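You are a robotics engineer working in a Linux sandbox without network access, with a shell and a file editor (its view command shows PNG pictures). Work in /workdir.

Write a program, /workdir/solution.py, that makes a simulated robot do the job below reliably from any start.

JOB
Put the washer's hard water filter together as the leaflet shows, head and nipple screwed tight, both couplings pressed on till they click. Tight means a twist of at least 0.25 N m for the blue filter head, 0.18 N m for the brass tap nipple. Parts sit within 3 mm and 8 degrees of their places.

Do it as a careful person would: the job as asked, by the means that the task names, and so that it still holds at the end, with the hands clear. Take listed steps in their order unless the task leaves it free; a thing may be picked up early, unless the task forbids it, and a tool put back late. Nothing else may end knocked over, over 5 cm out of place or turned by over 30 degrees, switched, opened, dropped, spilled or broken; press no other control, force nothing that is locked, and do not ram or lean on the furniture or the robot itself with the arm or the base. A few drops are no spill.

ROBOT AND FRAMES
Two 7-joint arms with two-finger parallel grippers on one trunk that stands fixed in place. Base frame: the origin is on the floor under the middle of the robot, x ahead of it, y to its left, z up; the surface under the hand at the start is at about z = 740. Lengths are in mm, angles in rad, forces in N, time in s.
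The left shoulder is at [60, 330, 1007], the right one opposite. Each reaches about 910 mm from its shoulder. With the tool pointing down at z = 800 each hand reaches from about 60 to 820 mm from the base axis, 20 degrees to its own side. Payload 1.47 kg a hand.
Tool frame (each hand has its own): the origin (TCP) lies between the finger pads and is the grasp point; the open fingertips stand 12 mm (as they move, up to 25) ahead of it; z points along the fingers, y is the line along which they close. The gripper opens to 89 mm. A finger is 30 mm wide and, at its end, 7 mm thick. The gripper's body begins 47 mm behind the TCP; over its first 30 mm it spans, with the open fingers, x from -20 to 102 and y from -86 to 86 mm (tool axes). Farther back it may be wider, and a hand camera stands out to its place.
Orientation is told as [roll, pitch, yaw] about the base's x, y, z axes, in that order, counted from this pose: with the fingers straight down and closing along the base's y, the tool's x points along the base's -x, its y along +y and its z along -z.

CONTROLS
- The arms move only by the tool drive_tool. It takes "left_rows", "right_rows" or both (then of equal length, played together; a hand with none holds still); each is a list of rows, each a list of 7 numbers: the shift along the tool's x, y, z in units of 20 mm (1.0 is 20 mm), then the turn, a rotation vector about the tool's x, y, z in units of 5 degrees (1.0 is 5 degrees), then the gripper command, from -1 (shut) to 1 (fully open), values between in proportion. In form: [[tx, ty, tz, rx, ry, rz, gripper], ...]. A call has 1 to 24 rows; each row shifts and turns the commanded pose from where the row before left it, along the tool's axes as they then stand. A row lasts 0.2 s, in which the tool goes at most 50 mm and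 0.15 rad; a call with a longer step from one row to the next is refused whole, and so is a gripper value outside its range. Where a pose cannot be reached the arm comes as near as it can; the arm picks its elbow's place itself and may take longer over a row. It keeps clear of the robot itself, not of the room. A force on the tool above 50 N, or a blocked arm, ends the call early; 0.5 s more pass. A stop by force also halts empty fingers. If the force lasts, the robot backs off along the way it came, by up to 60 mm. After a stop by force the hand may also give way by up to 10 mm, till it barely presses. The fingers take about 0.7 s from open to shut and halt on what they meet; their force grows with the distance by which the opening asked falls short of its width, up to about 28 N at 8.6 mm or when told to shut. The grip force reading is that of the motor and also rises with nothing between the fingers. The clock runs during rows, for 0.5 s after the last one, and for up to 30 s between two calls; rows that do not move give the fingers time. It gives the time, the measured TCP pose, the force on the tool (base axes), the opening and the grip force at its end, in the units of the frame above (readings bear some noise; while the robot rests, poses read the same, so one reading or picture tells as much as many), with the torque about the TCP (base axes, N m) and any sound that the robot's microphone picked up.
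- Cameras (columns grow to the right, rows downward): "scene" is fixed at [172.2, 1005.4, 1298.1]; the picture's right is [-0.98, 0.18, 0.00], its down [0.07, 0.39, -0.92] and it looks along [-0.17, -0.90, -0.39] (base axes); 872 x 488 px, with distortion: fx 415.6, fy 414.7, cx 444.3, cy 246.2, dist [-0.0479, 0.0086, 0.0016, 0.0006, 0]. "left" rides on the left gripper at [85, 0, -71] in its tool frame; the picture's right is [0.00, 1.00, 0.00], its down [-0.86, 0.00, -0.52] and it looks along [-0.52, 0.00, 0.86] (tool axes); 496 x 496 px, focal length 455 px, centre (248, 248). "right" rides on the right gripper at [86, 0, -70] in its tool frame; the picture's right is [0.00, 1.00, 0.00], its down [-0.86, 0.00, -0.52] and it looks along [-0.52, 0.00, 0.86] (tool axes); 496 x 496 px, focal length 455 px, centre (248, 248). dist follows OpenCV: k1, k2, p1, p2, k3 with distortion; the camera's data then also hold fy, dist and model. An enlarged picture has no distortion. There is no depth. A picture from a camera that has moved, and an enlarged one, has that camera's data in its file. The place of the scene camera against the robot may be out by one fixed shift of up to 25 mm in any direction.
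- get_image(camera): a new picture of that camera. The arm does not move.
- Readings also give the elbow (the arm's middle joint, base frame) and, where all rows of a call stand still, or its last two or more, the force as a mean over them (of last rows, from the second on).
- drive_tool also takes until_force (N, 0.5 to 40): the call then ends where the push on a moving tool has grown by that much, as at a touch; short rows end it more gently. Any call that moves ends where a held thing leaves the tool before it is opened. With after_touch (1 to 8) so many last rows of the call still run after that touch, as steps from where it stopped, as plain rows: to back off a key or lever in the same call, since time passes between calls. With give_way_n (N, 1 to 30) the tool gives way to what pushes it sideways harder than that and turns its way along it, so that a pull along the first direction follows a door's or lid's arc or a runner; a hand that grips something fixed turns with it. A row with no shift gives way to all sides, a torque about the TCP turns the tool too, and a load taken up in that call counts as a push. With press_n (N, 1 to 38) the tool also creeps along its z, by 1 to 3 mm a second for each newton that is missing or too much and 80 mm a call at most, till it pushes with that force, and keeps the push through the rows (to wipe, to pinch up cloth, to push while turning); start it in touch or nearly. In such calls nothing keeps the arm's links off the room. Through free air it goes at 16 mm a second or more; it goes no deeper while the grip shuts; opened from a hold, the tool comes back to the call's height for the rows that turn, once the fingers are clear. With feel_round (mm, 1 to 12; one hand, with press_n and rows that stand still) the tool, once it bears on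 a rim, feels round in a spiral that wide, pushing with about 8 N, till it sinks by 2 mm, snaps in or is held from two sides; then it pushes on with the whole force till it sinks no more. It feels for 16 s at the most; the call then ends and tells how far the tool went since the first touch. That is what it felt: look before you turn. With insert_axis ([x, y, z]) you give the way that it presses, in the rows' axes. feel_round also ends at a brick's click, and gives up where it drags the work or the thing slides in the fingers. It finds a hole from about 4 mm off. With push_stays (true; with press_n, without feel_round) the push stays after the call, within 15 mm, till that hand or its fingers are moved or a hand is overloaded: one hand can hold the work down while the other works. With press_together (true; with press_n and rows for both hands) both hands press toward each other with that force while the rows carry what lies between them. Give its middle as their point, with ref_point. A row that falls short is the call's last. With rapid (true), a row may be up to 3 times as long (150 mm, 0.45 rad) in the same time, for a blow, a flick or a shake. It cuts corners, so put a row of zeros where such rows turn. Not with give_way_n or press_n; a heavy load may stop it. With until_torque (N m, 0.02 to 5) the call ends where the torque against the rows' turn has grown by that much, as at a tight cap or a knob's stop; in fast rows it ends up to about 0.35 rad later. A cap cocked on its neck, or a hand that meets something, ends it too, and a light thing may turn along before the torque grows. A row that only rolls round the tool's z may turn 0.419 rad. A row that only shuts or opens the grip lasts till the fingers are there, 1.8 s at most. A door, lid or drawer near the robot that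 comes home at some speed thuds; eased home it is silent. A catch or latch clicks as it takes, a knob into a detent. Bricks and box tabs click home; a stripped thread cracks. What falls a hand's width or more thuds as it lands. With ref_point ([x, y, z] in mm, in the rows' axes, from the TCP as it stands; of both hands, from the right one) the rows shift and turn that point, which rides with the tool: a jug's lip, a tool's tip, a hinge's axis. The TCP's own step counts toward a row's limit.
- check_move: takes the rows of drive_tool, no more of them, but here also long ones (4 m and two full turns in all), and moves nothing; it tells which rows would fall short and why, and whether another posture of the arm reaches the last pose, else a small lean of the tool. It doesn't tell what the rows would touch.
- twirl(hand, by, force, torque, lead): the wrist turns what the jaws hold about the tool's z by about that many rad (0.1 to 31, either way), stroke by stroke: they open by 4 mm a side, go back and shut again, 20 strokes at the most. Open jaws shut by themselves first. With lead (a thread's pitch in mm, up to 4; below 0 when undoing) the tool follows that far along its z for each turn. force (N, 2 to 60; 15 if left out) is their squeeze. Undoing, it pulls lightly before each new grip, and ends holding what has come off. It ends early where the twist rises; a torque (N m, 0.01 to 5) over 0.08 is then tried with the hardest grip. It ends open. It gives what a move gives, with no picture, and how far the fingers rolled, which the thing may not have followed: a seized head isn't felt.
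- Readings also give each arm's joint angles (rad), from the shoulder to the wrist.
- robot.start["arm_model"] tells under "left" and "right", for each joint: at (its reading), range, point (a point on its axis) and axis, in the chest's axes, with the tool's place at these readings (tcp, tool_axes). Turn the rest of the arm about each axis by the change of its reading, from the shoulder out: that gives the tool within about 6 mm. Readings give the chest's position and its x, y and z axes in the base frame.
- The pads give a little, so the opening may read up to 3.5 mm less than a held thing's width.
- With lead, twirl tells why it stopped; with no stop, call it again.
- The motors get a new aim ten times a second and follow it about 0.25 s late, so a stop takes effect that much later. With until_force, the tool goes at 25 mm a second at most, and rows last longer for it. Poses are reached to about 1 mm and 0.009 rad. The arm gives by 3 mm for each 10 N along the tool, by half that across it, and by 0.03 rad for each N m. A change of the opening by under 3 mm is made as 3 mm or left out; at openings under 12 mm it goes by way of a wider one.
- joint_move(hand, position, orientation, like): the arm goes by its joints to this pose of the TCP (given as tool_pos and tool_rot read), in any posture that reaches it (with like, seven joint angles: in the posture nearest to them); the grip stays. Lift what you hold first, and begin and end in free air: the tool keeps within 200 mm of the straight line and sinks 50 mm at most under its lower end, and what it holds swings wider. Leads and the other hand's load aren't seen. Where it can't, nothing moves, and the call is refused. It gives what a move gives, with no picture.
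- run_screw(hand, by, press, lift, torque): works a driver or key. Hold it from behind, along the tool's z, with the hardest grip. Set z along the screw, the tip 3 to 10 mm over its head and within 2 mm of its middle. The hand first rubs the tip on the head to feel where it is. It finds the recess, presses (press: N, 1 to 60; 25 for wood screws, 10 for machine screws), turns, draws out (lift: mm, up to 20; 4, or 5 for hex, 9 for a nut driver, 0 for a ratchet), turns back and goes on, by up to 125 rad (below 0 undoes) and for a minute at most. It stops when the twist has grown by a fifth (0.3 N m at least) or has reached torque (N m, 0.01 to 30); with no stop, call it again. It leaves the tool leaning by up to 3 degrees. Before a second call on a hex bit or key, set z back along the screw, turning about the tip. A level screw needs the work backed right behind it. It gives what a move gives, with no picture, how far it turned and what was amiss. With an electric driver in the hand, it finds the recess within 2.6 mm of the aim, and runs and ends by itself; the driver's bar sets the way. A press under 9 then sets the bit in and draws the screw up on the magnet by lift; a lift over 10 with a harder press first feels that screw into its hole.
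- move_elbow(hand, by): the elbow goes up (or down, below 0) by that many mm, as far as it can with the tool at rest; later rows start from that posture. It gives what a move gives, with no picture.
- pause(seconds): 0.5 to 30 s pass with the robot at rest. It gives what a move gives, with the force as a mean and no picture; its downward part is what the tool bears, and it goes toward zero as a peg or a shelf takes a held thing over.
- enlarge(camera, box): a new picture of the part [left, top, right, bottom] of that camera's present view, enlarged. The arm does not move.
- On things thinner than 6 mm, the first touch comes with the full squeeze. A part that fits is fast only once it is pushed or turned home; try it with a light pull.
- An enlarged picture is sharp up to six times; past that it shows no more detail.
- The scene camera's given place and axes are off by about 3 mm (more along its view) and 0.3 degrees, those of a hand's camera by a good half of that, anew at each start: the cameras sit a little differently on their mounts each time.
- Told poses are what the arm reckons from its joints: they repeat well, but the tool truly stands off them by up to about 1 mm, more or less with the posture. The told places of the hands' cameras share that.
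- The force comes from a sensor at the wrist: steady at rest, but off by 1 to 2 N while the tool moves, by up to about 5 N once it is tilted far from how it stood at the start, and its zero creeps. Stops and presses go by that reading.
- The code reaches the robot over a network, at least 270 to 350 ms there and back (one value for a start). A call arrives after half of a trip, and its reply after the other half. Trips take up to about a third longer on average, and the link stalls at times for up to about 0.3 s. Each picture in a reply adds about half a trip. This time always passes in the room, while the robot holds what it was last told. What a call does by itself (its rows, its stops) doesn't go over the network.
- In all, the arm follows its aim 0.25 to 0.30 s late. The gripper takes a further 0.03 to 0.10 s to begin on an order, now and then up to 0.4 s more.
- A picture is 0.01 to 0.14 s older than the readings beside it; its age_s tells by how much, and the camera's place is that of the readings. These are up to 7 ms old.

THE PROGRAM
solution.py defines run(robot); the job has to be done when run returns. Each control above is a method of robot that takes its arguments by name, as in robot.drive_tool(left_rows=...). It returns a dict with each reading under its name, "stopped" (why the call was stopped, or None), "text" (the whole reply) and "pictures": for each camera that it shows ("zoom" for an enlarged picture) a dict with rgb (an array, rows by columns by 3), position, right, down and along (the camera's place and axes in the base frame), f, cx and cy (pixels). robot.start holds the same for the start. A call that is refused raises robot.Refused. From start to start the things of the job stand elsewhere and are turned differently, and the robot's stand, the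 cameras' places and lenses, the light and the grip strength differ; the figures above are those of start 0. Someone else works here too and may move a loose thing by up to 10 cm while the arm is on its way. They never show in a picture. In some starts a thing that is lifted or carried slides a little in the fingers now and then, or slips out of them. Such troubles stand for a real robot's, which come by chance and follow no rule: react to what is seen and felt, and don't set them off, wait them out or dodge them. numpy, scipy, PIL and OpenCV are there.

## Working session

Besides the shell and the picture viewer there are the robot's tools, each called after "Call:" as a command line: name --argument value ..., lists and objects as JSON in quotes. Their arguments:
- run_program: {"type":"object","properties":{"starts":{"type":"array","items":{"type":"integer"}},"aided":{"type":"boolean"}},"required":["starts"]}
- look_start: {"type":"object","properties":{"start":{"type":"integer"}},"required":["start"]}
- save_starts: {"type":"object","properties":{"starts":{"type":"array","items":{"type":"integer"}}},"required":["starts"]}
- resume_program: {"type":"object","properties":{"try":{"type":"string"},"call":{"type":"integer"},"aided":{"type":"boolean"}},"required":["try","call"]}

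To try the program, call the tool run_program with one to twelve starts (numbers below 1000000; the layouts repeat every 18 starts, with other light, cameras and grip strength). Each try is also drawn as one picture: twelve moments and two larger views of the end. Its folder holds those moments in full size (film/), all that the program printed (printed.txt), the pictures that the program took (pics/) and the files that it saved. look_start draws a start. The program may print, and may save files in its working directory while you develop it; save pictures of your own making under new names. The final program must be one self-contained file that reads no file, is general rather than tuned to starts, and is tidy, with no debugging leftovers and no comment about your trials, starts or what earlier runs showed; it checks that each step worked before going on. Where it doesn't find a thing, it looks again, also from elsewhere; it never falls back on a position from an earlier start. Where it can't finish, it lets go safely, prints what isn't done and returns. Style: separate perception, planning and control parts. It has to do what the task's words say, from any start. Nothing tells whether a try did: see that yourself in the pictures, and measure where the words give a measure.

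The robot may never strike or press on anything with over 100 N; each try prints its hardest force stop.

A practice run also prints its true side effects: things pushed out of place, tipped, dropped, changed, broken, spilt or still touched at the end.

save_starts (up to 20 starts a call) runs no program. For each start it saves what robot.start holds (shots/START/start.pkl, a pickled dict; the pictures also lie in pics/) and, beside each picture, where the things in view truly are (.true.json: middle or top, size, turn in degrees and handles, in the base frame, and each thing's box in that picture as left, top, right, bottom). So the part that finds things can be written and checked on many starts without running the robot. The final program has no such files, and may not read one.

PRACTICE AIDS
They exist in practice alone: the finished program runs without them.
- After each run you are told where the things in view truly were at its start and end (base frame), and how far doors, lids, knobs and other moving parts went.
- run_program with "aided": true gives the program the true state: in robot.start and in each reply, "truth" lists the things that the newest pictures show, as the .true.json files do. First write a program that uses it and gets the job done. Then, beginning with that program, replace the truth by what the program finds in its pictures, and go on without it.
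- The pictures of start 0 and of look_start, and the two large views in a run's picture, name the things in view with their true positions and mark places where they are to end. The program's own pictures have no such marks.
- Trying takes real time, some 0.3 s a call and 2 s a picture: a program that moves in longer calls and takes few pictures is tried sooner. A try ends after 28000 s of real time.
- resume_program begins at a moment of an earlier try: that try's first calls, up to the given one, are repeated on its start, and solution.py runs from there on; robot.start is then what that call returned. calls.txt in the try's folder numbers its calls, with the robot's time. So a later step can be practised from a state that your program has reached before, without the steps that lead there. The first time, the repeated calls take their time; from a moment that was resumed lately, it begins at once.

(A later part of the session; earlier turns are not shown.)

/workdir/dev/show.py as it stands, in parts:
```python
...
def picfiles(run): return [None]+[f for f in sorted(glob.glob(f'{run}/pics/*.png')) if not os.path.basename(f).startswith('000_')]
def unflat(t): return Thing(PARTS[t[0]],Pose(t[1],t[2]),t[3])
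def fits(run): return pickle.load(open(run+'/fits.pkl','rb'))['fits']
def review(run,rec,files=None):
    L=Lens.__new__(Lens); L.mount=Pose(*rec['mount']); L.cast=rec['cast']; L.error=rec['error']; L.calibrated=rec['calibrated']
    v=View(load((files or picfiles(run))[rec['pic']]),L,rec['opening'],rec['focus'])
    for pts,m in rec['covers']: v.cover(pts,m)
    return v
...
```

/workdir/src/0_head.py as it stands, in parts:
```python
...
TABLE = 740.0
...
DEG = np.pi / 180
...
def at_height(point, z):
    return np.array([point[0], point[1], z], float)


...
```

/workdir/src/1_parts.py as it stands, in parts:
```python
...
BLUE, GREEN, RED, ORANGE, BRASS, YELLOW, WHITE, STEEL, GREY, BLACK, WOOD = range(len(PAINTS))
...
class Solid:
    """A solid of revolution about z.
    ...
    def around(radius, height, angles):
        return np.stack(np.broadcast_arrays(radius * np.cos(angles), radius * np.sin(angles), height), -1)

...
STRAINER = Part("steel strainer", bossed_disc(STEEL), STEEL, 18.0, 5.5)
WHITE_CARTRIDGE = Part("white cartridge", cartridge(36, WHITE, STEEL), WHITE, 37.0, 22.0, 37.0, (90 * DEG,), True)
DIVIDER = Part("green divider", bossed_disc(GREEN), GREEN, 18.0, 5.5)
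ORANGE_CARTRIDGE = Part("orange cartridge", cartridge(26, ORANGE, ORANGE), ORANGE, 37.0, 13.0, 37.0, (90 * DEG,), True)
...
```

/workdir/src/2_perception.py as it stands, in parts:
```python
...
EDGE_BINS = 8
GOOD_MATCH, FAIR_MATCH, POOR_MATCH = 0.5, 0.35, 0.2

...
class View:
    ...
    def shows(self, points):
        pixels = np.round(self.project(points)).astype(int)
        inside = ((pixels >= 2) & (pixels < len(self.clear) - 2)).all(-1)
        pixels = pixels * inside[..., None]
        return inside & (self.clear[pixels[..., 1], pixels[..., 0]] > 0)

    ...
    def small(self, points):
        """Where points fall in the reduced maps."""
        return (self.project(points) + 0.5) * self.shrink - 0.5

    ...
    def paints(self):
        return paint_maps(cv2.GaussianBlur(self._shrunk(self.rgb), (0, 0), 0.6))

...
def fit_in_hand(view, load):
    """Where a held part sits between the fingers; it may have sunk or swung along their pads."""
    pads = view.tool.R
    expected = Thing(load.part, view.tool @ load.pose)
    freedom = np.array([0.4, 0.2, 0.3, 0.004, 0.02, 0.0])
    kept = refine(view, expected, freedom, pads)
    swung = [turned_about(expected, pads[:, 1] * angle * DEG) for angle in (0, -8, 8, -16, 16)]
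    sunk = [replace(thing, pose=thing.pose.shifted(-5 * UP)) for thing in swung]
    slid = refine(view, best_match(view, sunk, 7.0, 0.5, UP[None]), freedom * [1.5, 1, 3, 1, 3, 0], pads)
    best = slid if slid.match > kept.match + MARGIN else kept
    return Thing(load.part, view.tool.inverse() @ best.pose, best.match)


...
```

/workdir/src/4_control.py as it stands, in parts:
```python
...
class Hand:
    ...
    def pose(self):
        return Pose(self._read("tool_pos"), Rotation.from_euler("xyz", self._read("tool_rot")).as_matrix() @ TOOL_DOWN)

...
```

```bash
cd /workdir && cat dev/build.sh dev/resume.sh dev/lg.sh dev/trace.py dev/fake.py dev/show.py; ls; ls runs | tail -5
```

```text
#!/bin/bash
# usage: build.sh [tries]  (no argument: the clean program)
cd /workdir; cat src/[0-5]_*.py > solution.py
if [ -n "$1" ]; then cat dev/trace.py >> solution.py; echo "_TRIES = $1" >> solution.py; fi
python3 -c "import ast,sys; ast.parse(open('/workdir/solution.py').read())" && wc -l solution.py
#!/bin/bash
# resume.sh run call [tries] [experiment.py]
cd /workdir; dev/build.sh ${3:-3} >/dev/null
awk -v n=$2 '$1==n{b=$3} END{if(b=="")exit 1; print "_BLOB = \"" b "\"; _N0 = " n}' runs/$1/ckpt.txt >> solution.py || echo NO CHECKPOINT
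[ -n "$4" ] && cat $4 >> solution.py; wc -c solution.py
#!/bin/bash
# lg.sh run from to
awk -v a=$2 -v b=$3 '$1>=a && $1<=b' /workdir/runs/$1/log.txt | sed -E 's/ T \[[^]]*\]//; s/stopped in row ([0-9]+) \([a-z]+ hand\): the (force|torque)[^|]*/STOP\1 /; s/^ *([0-9]+) +[0-9.]+ +/\1 /; s/ moved \[[^]]*\]//; s/  +/ /g' | cut -c1-${W:-170}


# ---------------- dev trace ----------------
import pickle as _pk, time as _tm, traceback as _tb, json as _js
np.set_printoptions(precision=1, suppress=True, linewidth=200)
_L = open("log.txt", "w"); _S = {"n": 0, "pic": 0, "truth": {}, "fits": [], "depth": 0, "clock": 0}
_TN = {'steel strainer': STRAINER, 'white pleated cartridge': WHITE_CARTRIDGE, 'green divider': DIVIDER, 'orange descaler cartridge': ORANGE_CARTRIDGE, 'black sealing ring': RING, 'blue filter head': HEAD, 'red screen washer': WASHER, 'brass tap nipple': NIPPLE, 'yellow hose coupling': YELLOW_COUPLING, 'grey hose coupling': GREY_COUPLING, 'clear filter bowl': BOWL}
def _log(*a):
    print(f"{_S['n']:4d} {_S['clock']:6.1f}", *a, file=_L, flush=True)
_call = Link.call
def _traced(self, control, **k):
    try:
        r = _call(self, control, **k)
    except Trouble as e:
        _log("REFUSED", control, e); raise
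    _S["n"] += 1; _S["clock"] = r.get("clock", _S["clock"])
    if control in ("get_image", "enlarge"):
        _S["pic"] += 1
        t = r.get("truth") or []
        t = t["things"] if isinstance(t, dict) else t
        _S["truth"] = {_TN[x["name"]]: x for x in t if x["name"] in _TN}
        return r
    side = k.get("hand") or ("left" if "left_rows" in k else "right")
    extra = [l for l in r["text"].split("\n") if l and not l.startswith(("left_", "right_", "chest", "clock", "head pan", "left joints", "right joints"))]
    rows = k.get(side + "_rows"); R = Rotation.from_euler("xyz", r[side + "_tool_rot"]).as_matrix() @ TOOL_DOWN
    what = f"rows{len(rows)} g{(rows[-1][6] + 1) * 44.5:.0f}" + "".join(f" {a[6]}{v:.2g}" for a, v in k.items() if a.startswith("until")) if rows else control[:5]
    dq = f" dq{np.abs(np.array(k['like']) - r[side + '_joint angles']).max():.2f}" if "like" in k else ""
    _log("   ", side[0].upper(), what, r[side + "_tool_pos"], f"h{heading_of(R[:, 0]) / DEG:.0f} l{angle_between(-R[:, 2], UP) / DEG:.0f}{dq}", "F", r[side + "_wrist_force"], "T", r[side + "_wrist_torque"], "o", r[side + "_opening"], " | ".join(e[:18] if e.startswith("stopped in row") and "as was asked" in e else e[:170] for e in extra))
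    return r
Link.call = _traced
_vinit = View.__init__
def _vi(self, picture, lens, opening, focus):
    self.rec = dict(pic=_S["pic"], mount=(lens.mount.p, lens.mount.R), cast=lens.cast, error=lens.error, calibrated=lens.calibrated, opening=opening, focus=focus, covers=None)
    self.truth = _S["truth"]; _vinit(self, picture, lens, opening, focus); self.rec["covers"] = []
View.__init__ = _vi
_vc = View.cover
def _cover(self, points, margin=0.0):
    if self.rec["covers"] is not None: self.rec["covers"].append((points, margin))
    _vc(self, points, margin)
View.cover = _cover
def _flat(t): return (t.part.name, t.pose.p, t.pose.R, t.match)
def _wrapfit(name):
    f = globals()[name]
    def g(view, thing, *a):
        _S["depth"] += 1
        try: out = f(view, thing, *a)
        finally: _S["depth"] -= 1
        if _S["depth"]: return out
        w, b = out, thing
        if name == "fit_in_hand": w, b = (Thing(t.part, view.tool @ t.pose) for t in (out, thing))
        part = BOWL if out.part in (FLANGE, SPIGOT, ROD) else out.part
        t = view.truth.get(part); note = ""
        if t:
            c = np.array(t["centre"], float); m = w.middle
            if part is BOWL:
                c = c + (36 if out.part is SPIGOT else -20) * level(t["yaw"] * DEG); c[2] = m[2]
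            note = f"err {m - c} true tilt {t['tilt']}" + (f" yaw {t['yaw']}" if part is BOWL else "")
        _log(f"  {name} p{view.rec['pic']} {out.part.name} m{out.match:.2f} at {w.middle} tilt {w.tilt / DEG:.1f} h{w.heading / DEG:.0f} moved {w.middle - b.middle}", note)
        _S["fits"].append(dict(view.rec, fn=name, thing=_flat(thing), args=a, out=_flat(out), truth=t))
        return out
    globals()[name] = g
for _n in ("identify", "recheck", "fit_landmark", "fit_in_hand", "fit_height", "fit_caught"): _wrapfit(_n)
def _show(x):
    if isinstance(x, Step): return x.part.name
    if isinstance(x, Part): return x.name
    if isinstance(x, Hand): return x.side
    if isinstance(x, Thing): return f"{x.part.name}@{x.middle} t{x.tilt / DEG:.0f} h{x.heading / DEG:.0f}"
    if isinstance(x, Grasp): return f"{x.hand.side} {x.load.part.name} cost {x.cost:.1f}"
    return ""
def _wrapm(cls, name):
    f = getattr(cls, name)
    def g(self, *a):
        _log(f"{name.upper()}", *map(_show, a))
        try: return f(self, *a)
        except Trouble as e:
            if not getattr(e, "told", 0): _log("TROUBLE", type(e).__name__, e); e.told = 1
            raise
    setattr(cls, name, g)
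for _c, _ns in ((Job, "fit station_bowl"), (Worker, "take set_down seat screw steady_bowl make_safe press_again tamp coax"), (Scout, "survey inspect")):
    for _n in _ns.split(): _wrapm(_c, _n)
_cal = Lens.calibrate
def _calib(self, s):
    r = _cal(self, s); _log("CALIBRATED", f"{r:.2f}", self.error[:3], self.error[3:] * 1000); return r
Lens.calibrate = _calib
# checkpoints
import io as _io, base64 as _b64, zlib as _zl
def _named():
    d = {k: v for k, v in globals().items() if isinstance(v, (Part, Step)) or (isinstance(v, type) and v.__module__ == Job.__module__)}
    d.update({f"step{i}": s for i, s in enumerate(LEAFLET)}); return d
def _dumps(job):
    ids = {id(v): k for k, v in _named().items()}; ids[id(job.planner.hands[0].link.robot)] = "robot"; ids[id(job.planner.hands[0].link.reading)] = "reading"
    ids[id(job.world.room.cells)] = "cells"; ids[id(job.world.room.colours)] = "colours"
    class P(_pk.Pickler):
        def persistent_id(self, o): return ids.get(id(o))
    f = _io.BytesIO(); P(f).dump(job); return _b64.b64encode(_zl.compress(f.getvalue())).decode()
def _loads(blob, robot):
    d = dict(_named(), robot=robot, reading=robot.start, cells=Room().cells, colours=[])
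    class U(_pk.Unpickler):
        def persistent_load(self, k): return d[k]
    return U(_io.BytesIO(_zl.decompress(_b64.b64decode(blob)))).load()
def _ckpt(cls, name):
    f = getattr(cls, name)
    def g(self, *a):
        if _S.get("job"): open("ckpt.txt", "a").write(f"{_S['n']} {name} {_dumps(_S['job'])}\n")
        return f(self, *a)
    setattr(cls, name, g)
for _c, _n in ((Job, "fit"), (Worker, "seat"), (Worker, "screw")): _ckpt(_c, _n)
_ih = Job.is_home
def _is_home(self, step):
    if not _LENIENT: 
        out = _ih(self, step); _log("HOME", out[0]); return out
    old = self.world.fitted[step.part]
    try: out = _ih(self, step)
    except Trouble as e:
        if "not on its seat" not in str(e): raise
        out = (False, None)
    self.world.fitted[step.part] = old
    ok = not step.pitch or step.part in self.world.fast or old == step.home
    _log("HOME", out[0], "taken as", ok); return ok, out[1]
Job.is_home = _is_home
_LENIENT = False
_BLOB = None; _EXP = None
def run(robot):
    if _BLOB:
        job = _loads(_BLOB, robot); globals()["_RESUMED"] = 1; Scout.survey = lambda self: None; _S["n"] = _N0
    else: job = _MAKE(robot) if "_MAKE" in globals() else Job(robot)
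    job.TRIES = _TRIES; _S["job"] = None
    try:
        if _EXP: _EXP(job)
        else:
            _S["job"] = job
            job.run()
    except Exception:
        _log("CRASH", _tb.format_exc()); print(_tb.format_exc()[-900:])
    r = job.world.room
    _log("END", len(job.done), f"cpu {_tm.process_time():.0f}")
    _pk.dump(dict(fits=_S["fits"], room=(r.near, r.wall, r.back, r.clutter)), open("fits.pkl", "wb"))
"""kinematic dry run of the job's planning, with true places in place of pictures"""
import pickle,sys,json,glob,time
for f in sorted(glob.glob('/workdir/src/[0-5]_*.py')): exec(compile(open(f).read(),f,'exec'))
np.set_printoptions(precision=0,suppress=True,linewidth=200)
TN={'steel strainer':STRAINER,'white pleated cartridge':WHITE_CARTRIDGE,'green divider':DIVIDER,'orange descaler cartridge':ORANGE_CARTRIDGE,'black sealing ring':RING,'blue filter head':HEAD,'red screen washer':WASHER,'brass tap nipple':NIPPLE,'yellow hose coupling':YELLOW_COUPLING,'grey hose coupling':GREY_COUPLING,'clear filter bowl':BOWL}
ROOMS=pickle.load(open('/workdir/dev/rooms.pkl','rb'))
def truth(l):
    T={}
    for f in glob.glob(f'/workdir/shots/{l}/pics/*.true.json'):
        for t in json.load(open(f))['things']: T[t['name']]=t
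    for d in glob.glob('/workdir/runs/016_*'):
        if int(d[-2:])%18==l:
            for t in json.load(open(d+'/truth.json')): T.update(t)
    return T
class Fake:
    class Refused(Exception): pass
    def __init__(s,l):
        s.start=pickle.load(open(f'/workdir/shots/{l}/start.pkl','rb')); s.r=dict(s.start); s.n=0
    def put(s,side,pose,q):
        s.r=dict(s.r); s.r[side+'_tool_pos']=pose.p; s.r[side+'_tool_rot']=Rotation.from_matrix(pose.R@TOOL_DOWN).as_euler('xyz'); s.r[side+'_joint angles']=q; s.r['stopped']=None; s.r['text']='click'; return s.r
    def joint_move(s,hand,position,orientation,like):
        s.n+=1; return s.put(hand,Pose(np.array(position),Rotation.from_euler('xyz',orientation).as_matrix()@TOOL_DOWN),like)
    def twirl(s,**k): s.r=dict(s.r,text='rose to the torque'); return s.r
    def drive_tool(s,**k):
        side='left' if 'left_rows' in k else 'right'; h=s.hands[side=='right']; p=h.aim
        for r in k[side+'_rows']:
            assert np.linalg.norm(r[:3])*20<=50 and np.linalg.norm(r[3:6])*5*DEG<=.15
            p=p@Pose(np.array(r[:3])*20,turn(np.array(r[3:6])*5*DEG))
        q,c=h.arm.solve([p])
        if not np.isfinite(c[0]): print('   unreachable row',side,p.p)
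        w=(r[6]+1)*44.5; o=s.r[side+'_opening']; s.put(side,p,q[0])
        s.r[side+'_opening']=max(w,s.w.get(side,0)) if w<o else w
        if 'until_torque' in k: s.r['stopped']='torque'
        return s.r
def dry(l,seed,verbose=False,jitter=0):
    rng=np.random.default_rng(seed); rob=Fake(l); job=Job(rob); rob.hands=job.planner.hands; rob.w={}; W=job.world; notes=[]
    def survey():
        for x,y,h in Scout.SURVEY: job.scout._view_from(np.array([x,y,TABLE]),560,66*DEG,h*DEG)
        for n,t in truth(l).items():
            if n in TN:
                p=TN[n]; c=np.array(t['centre'])
                W.things[p]=resting(p,c-20*level(t['yaw']*DEG),t['yaw']*DEG,0) if p is BOWL else resting(p,c,rng.uniform(-np.pi,np.pi)*(t['tilt']>30),t['tilt']*DEG,753. if p is RING else TABLE)
        P=np.array([t.middle for t in W.things.values()]); r=W.room
        r.near,r.wall,r.back,r.clutter=ROOMS.get(l,(P[:,0].min()-45,P[:,1].min()-70,r.back*0+P[:,0].max()+55,[]))
        for p in list(W.things):
            if jitter and p is not RING and rng.random()<jitter:
                for _ in range(50):
                    d=level(rng.uniform(0,7))*rng.uniform(30,100); t=W.things[p]
                    if W.room_at((t.middle+d)[None],[p])[0]>(70 if p is BOWL else 40) and min(level_distance(t.middle+d,h.arm.shoulder) for h in rob.hands)<700: W.things[p]=replace(t,pose=t.pose.shifted(d)); break
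    job.scout.survey=survey
    Hand.view=lambda *a,**k:None
    job.scout.locate=lambda p:W.things[p]
    job.scout.confirm=lambda h,p:W.things[p]
    job.scout.sight_landmark=lambda h,p=None:(None,W.landmark(p))
    job.scout.sight_load=lambda h:None
    globals()['fit_height']=lambda v,t,lo,hi:replace(W.seat(t.part,W.fitted[t.part]),match=1.); globals()['fit_caught']=lambda v,t:t
    Lens.calibrate=lambda s,x:setattr(s,'calibrated',True)
    co=getattr(Hand,'_co',Hand.close_on); Hand._co=co
    def close_on(s,w): rob.w[s.side]=w; return co(s,w)
    Hand.close_on=close_on
    tk=job.worker.take
    def take(g):
        t=W.things[g.load.part]; notes.append(f"{g.load.part.name.split()[0][:4] if g.load.part not in(HEAD,BOWL) else g.load.part.name[7:]}:{g.hand.side[0]}{angle_between(-g.pose.z,UP)/DEG:.0f}/{g.cost:.0f}"); tk(g)
    job.worker.take=take
    job.TRIES=2; t0=time.time()
    import io,contextlib
    o=io.StringIO()
    with contextlib.redirect_stdout(o): job.run()
    b=W.things[BOWL]
    print(l,'OK ' if len(job.done)==10 else 'FAIL',f'{time.time()-t0:.0f}s jm{rob.n} st{b.pose.p[:2]}{b.heading/DEG:.0f}',' '.join(notes),'' if o.getvalue().startswith('The filter') else '\n   '+o.getvalue().replace('\n',' | '),flush=True)
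    return job
if __name__=='__main__':
    for l in eval(sys.argv[1]):
        if all(n in truth(l) for n in TN): dry(l,int(sys.argv[2]) if len(sys.argv)>2 else 0,jitter=float(sys.argv[3]) if len(sys.argv)>3 else 0)
        else: print(l,'missing',[n for n in TN if n not in truth(l)])
"""show.py run pics... [-s size] [-c cols] [-n no overlay]"""
import pickle,argparse,os
exec(open('/workdir/dev/pt.py').read())
PARTS={p.name:p for p in list(globals().values()) if isinstance(p,Part)}
def picfiles(run): return [None]+[f for f in sorted(glob.glob(f'{run}/pics/*.png')) if not os.path.basename(f).startswith('000_')]
def unflat(t): return Thing(PARTS[t[0]],Pose(t[1],t[2]),t[3])
def fits(run): return pickle.load(open(run+'/fits.pkl','rb'))['fits']
def review(run,rec,files=None):
    L=Lens.__new__(Lens); L.mount=Pose(*rec['mount']); L.cast=rec['cast']; L.error=rec['error']; L.calibrated=rec['calibrated']
    v=View(load((files or picfiles(run))[rec['pic']]),L,rec['opening'],rec['focus'])
    for pts,m in rec['covers']: v.cover(pts,m)
    return v
def world(v,rec,key='out'):
    t=unflat(rec[key]); return Thing(t.part,v.tool@t.pose,t.match) if rec['fn']=='fit_in_hand' else t
def sheet(ims,cols,size,labels=None):
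    rows=(len(ims)+cols-1)//cols; S=np.zeros((rows*size,cols*size,3),np.uint8)
    for i,im in enumerate(ims):
        im=cv2.resize(im,(size,size),interpolation=cv2.INTER_AREA)
        if labels: cv2.putText(im,labels[i],(3,13),0,.45,(255,255,0),1)
        S[i//cols*size:][:size,i%cols*size:][:,:size]=im
    Image.fromarray(S).save('/tmp/a.png')
if __name__=='__main__':
    a=argparse.ArgumentParser(); a.add_argument('run'); a.add_argument('p',nargs='+'); a.add_argument('-s',type=int,default=400); a.add_argument('-c',type=int,default=4); a.add_argument('-n',action='store_true'); a=a.parse_args()
    ims=[];labs=[]; run=a.run
    for p in a.p:
        if not p.isdigit(): run=p; continue
        run=glob.glob(f'/workdir/runs/{run}')[0] if not run.startswith('/') else run
        F=picfiles(run); r=[r for r in fits(run) if r['pic']==int(p)]
        if r:
            v=review(run,r[-1],F); ims.append(overlay(v,[] if a.n else [world(v,r[-1])])); labs.append(f"p{p} {r[-1]['out'][0]} {r[-1]['out'][3]:.2f}")
        else: ims.append(load(F[int(p)])['rgb']); labs.append(f'p{p}')
    sheet(ims,min(a.c,len(ims)),a.s,labs)
dev
pics
runs
shots
solution.py
src
start0
022_start3
022_start5
022_start7
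022_start8
023_start1
```

```bash
cd /workdir && cat dev/pt.py && sed -i 's/kept.match + MARGIN/kept.match + CLEARLY_BETTER/; s/^GOOD_MATCH, FAIR_MATCH, POOR_MATCH = 0.5, 0.35, 0.2$/GOOD_MATCH, FAIR_MATCH, POOR_MATCH = 0.5, 0.35, 0.2\nCLEARLY_BETTER = 0.07/' src/2_perception.py && cat > /tmp/e1.py <<'E'
exec(open('/workdir/dev/show.py').read().split("if __name__")[0])
def share(v,paint,c,radii):
    pts=np.concatenate([c+Solid.around(r,0.0,np.arange(0,360,7.5)*DEG) for r in radii]); pts=pts[v.shows(pts)]
    px=np.round(v.small(pts)).astype(int); return v.paints[paint][px[:,1],px[:,0]].mean() if len(pts) else np.nan
spec={STRAINER:(14.8,(11,14,17)),WHITE_CARTRIDGE:(60,(9,12,15)),DIVIDER:(62.8,(11,14,17)),ORANGE_CARTRIDGE:(98,(9,12,15))}
for run in sorted(glob.glob('/workdir/runs/022_*')):
    F=picfiles(run)
    for r in fits(run):
        if r['fn']=='fit_height':
            t=unflat(r['thing'])
            if t.part in spec:
                v=review(run,r,F); out=[]
                for p,(z,rad) in spec.items():
                    c=at_height(t.pose.p,TABLE+z); out.append(f"{p.name[:5]} {share(v,p.key_paint,c,rad):.2f}/b{share(v,BLUE,c,rad):.2f}")
                print(run[-1],r['pic'],t.part.name[:6],'|',' '.join(out))
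E
python3 /tmp/e1.py
```

```text
import json,glob,time,sys
from PIL import Image
for f in ('0_head','1_parts','2_perception'): exec(compile(open(f'/workdir/src/{f}.py').read(),f,'exec'))
np.set_printoptions(precision=2,suppress=True,linewidth=180)
def load(path):
    d=json.load(open(path.replace('.png','.json')))
    d={k:(np.array(v,float) if isinstance(v,list) else v) for k,v in d.items()}
    d['rgb']=np.array(Image.open(path).convert('RGB')); return d
_a=np.array([-.518,0,.855]); _a/=np.linalg.norm(_a); _r=np.array([0,1.,0])
MOUNT=Pose(np.array([85.,0,-71]),np.column_stack([_r,np.cross(_a,_r),_a]))
def mklens(path):
    p=load(path); L=Lens(p,camera_pose(p)@MOUNT.inverse()); L.learn_cast(p); return L
def mkview(path,focus=None,opening=89,lens=None):
    p=load(path); cam=camera_pose(p); L=lens or mklens(path)
    if focus is None: focus=cam.p+cam.z*(750-cam.p[2])/cam.z[2]
    return View(p,L,opening,focus)
TN={'steel strainer':STRAINER,'white pleated cartridge':WHITE_CARTRIDGE,'green divider':DIVIDER,'orange descaler cartridge':ORANGE_CARTRIDGE,'black sealing ring':RING,'blue filter head':HEAD,'red screen washer':WASHER,'brass tap nipple':NIPPLE,'yellow hose coupling':YELLOW_COUPLING,'grey hose coupling':GREY_COUPLING,'clear filter bowl':BOWL}
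def centre(t): return t.middle+(20*t.pose.R[:,0] if t.part is BOWL else 0)
def overlay(v,things,k=1):
    im=cv2.resize(np.clip(v.rgb*.9,0,255).astype(np.uint8),None,fx=k,fy=k,interpolation=cv2.INTER_CUBIC)
    for t in things:
        f=t.part.shape.features(t.pose,v.eye)
        for p in (v.project(f.edges)+.5)*k-.5: cv2.circle(im,(int(round(p[0])),int(round(p[1]))),0,(255,0,255),-1)
    return im
0 37 steel  | steel 0.73/b0.36 white 0.14/b0.53 green 0.00/b0.48 orang 0.00/b0.17
0 66 white  | steel 0.63/b0.41 white 0.51/b0.32 green 0.00/b0.36 orang 0.00/b0.07
0 73 green  | steel 0.63/b0.22 white 0.08/b0.10 green 0.61/b0.15 orang 0.00/b0.09
0 81 orange | steel 0.67/b0.24 white 0.02/b0.09 green 0.00/b0.12 orang 1.00/b0.00
1 29 steel  | steel 0.75/b0.29 white 0.14/b0.50 green 0.00/b0.51 orang 0.00/b0.22
1 34 white  | steel 0.65/b0.38 white 0.53/b0.14 green 0.01/b0.19 orang 0.00/b0.24
1 39 green  | steel 0.60/b0.24 white 0.14/b0.09 green 0.55/b0.17 orang 0.00/b0.10
1 44 orange | steel 0.58/b0.34 white 0.02/b0.08 green 0.00/b0.12 orang 1.00/b0.00
3 30 steel  | steel 0.55/b0.50 white 0.15/b0.75 green 0.00/b0.68 orang 0.00/b0.22
3 35 white  | steel 0.69/b0.38 white 0.51/b0.28 green 0.00/b0.31 orang 0.00/b0.08
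3 40 green  | steel 0.60/b0.27 white 0.10/b0.16 green 0.55/b0.22 orang 0.00/b0.07
3 50 orange | steel 0.69/b0.34 white 0.02/b0.19 green 0.00/b0.23 orang 1.00/b0.00
5 38 steel  | steel 0.63/b0.46 white 0.15/b0.68 green 0.00/b0.60 orang 0.00/b0.23
5 43 white  | steel 0.65/b0.38 white 0.36/b0.27 green 0.00/b0.30 orang 0.00/b0.14
5 48 green  | steel 0.61/b0.27 white 0.13/b0.13 green 0.55/b0.18 orang 0.00/b0.06
5 53 orange | steel 0.62/b0.28 white 0.02/b0.11 green 0.00/b0.16 orang 1.00/b0.00
7 37 steel  | steel 0.43/b0.64 white 0.23/b0.13 green 0.00/b0.18 orang 0.00/b0.07
8 32 steel  | steel 0.38/b0.67 white 0.16/b0.59 green 0.00/b0.63 orang 0.00/b0.39
8 37 white  | steel 0.50/b0.56 white 0.51/b0.16 green 0.01/b0.19 orang 0.00/b0.09
8 42 green  | steel 0.32/b0.54 white 0.15/b0.09 green 0.53/b0.13 orang 0.00/b0.08
8 47 orange | steel 0.32/b0.54 white 0.03/b0.09 green 0.00/b0.14 orang 1.00/b0.00
```

```bash
cd /workdir && grep -h "fit_height" runs/022_*/log.txt | grep -E "steel|white|green|orange|washer" | awk '{print $5,$7,$8,$9,$10,$11,$12,$13}' | sort | cut -c1-60; grep -h "twirl" runs/022_*/log.txt | cut -c1-420 | head; grep -h "snap" runs/022_*/log.txt | cut -c1-300
```

```text
green m0.46 at [520.7 19.5 817.2] tilt 0.1
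green m0.47 at [358.4 21.6 805.3] tilt 0.2
green m0.48 at [441.9 -38.2 804.2] tilt 0.2
green m0.48 at [507.4 42.4 805.6] tilt 0.1
green m0.49 at [ 500.2 -120.4 817.6] tilt
orange m0.76 at [441.4 -38.1 823.9] tilt 0.1
orange m0.77 at [521.6 20.2 825.1] tilt 0.2
orange m0.78 at [ 501.6 -121.1 825.5] tilt
orange m0.78 at [360.3 23.6 825. ] tilt
orange m0.78 at [506.8 43.4 825. ] tilt
screen m0.57 at [516.6 19.8 866.9] tilt 0.1
screen m0.67 at [ 498. -125.9 850.4] tilt
screen m0.78 at [509.8 42.6 856.9] tilt 0.0
steel m0.33 at [517.9 20.1 756.2] tilt 0.1
steel m0.34 at [ 498.6 -122.1 817.3] tilt
steel m0.34 at [357.3 20.7 833.2] tilt 0.1
steel m0.36 at [499.4 41.8 752.6] tilt 0.1
steel m0.40 at [440.9 -39.6 753.3] tilt 0.1
steel m0.48 at [441.6 -59. 830.7] tilt 0.1
white m0.41 at [ 500.4 -120.5 787.7] tilt
white m0.42 at [520.5 18.7 782.1] tilt 0.0
white m0.43 at [357.4 21. 782.3] tilt 0.3
white m0.46 at [441.3 -38.1 781.1] tilt 0.2
white m0.47 at [506.4 41.1 782.6] tilt 0.6
 302  550.6     R twirl [510.2, 40.8, 862.8] h-69 l0 F [-0.6, -0.1, 0.3] T [0.02, -0.09, 0.01] o 68.9 fingers rolled: 7.994 | strokes: 4
 304  583.6     R twirl [510.0, 41.5, 858.1] h-68 l1 F [-0.9, -0.3, 0.6] T [0.04, -0.13, 0.01] o 68.1 fingers rolled: 7.994 | strokes: 4
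 306  603.2     R twirl [509.1, 41.8, 856.8] h-89 l0 F [-0.8, -0.1, 0.3] T [0.01, -0.12, 0.01] o 68.4 fingers rolled: 2.304 | strokes: 3 | stopped: the twist at the wrist rose to the torque asked for
 212  384.3     R twirl [443.6, -42.5, 861.7] h-113 l0 F [-0.6, 0.3, 0.2] T [-0.04, -0.1, 0.01] o 68.7 fingers rolled: 7.994 | strokes: 3
 214  426.5     R twirl [443.6, -41.0, 861.1] h-106 l0 F [-0.5, 0.0, 0.3] T [0.01, -0.09, 0.01] o 68.4 fingers rolled: 7.994 | strokes: 4
 216  462.3     R twirl [443.2, -40.5, 858.8] h-12 l0 F [-0.7, 0.1, 0.0] T [-0.01, -0.12, 0.02] o 68.4 fingers rolled: 2.845 | strokes: 4 | stopped: the twist at the wrist rose to the torque asked for
 214  415.1     R twirl [517.5, 18.9, 862.6] h6 l0 F [0.1, 0.1, 0.4] T [-0.01, 0.0, 0.0] o 68.7 fingers rolled: 7.994 | strokes: 4
 216  447.7     R twirl [517.9, 18.9, 858.8] h6 l0 F [0.2, -0.3, 0.3] T [0.05, 0.02, 0.0] o 68.5 fingers rolled: 7.994 | strokes: 4
 218  467.4     R twirl [516.2, 19.0, 856.5] h-15 l0 F [0.1, -0.2, 0.5] T [0.03, 0.01, 0.0] o 68.0 fingers rolled: 2.723 | strokes: 3 | stopped: the twist at the wrist rose to the torque asked for
 291  631.3     R twirl [517.6, 18.9, 894.5] h-65 l1 F [0.3, -0.2, 0.3] T [0.04, 0.03, 0.0] o 41.2 fingers rolled: 7.994 | strokes: 4
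 333  767.8     R rows22 g11 f34 [519.5, 19.7, 918.5] h-0 l1 F [-6.3, -7.0, 24.7] T [-0.16, 0.23, 0.0] o 22.8 heard: snap
```

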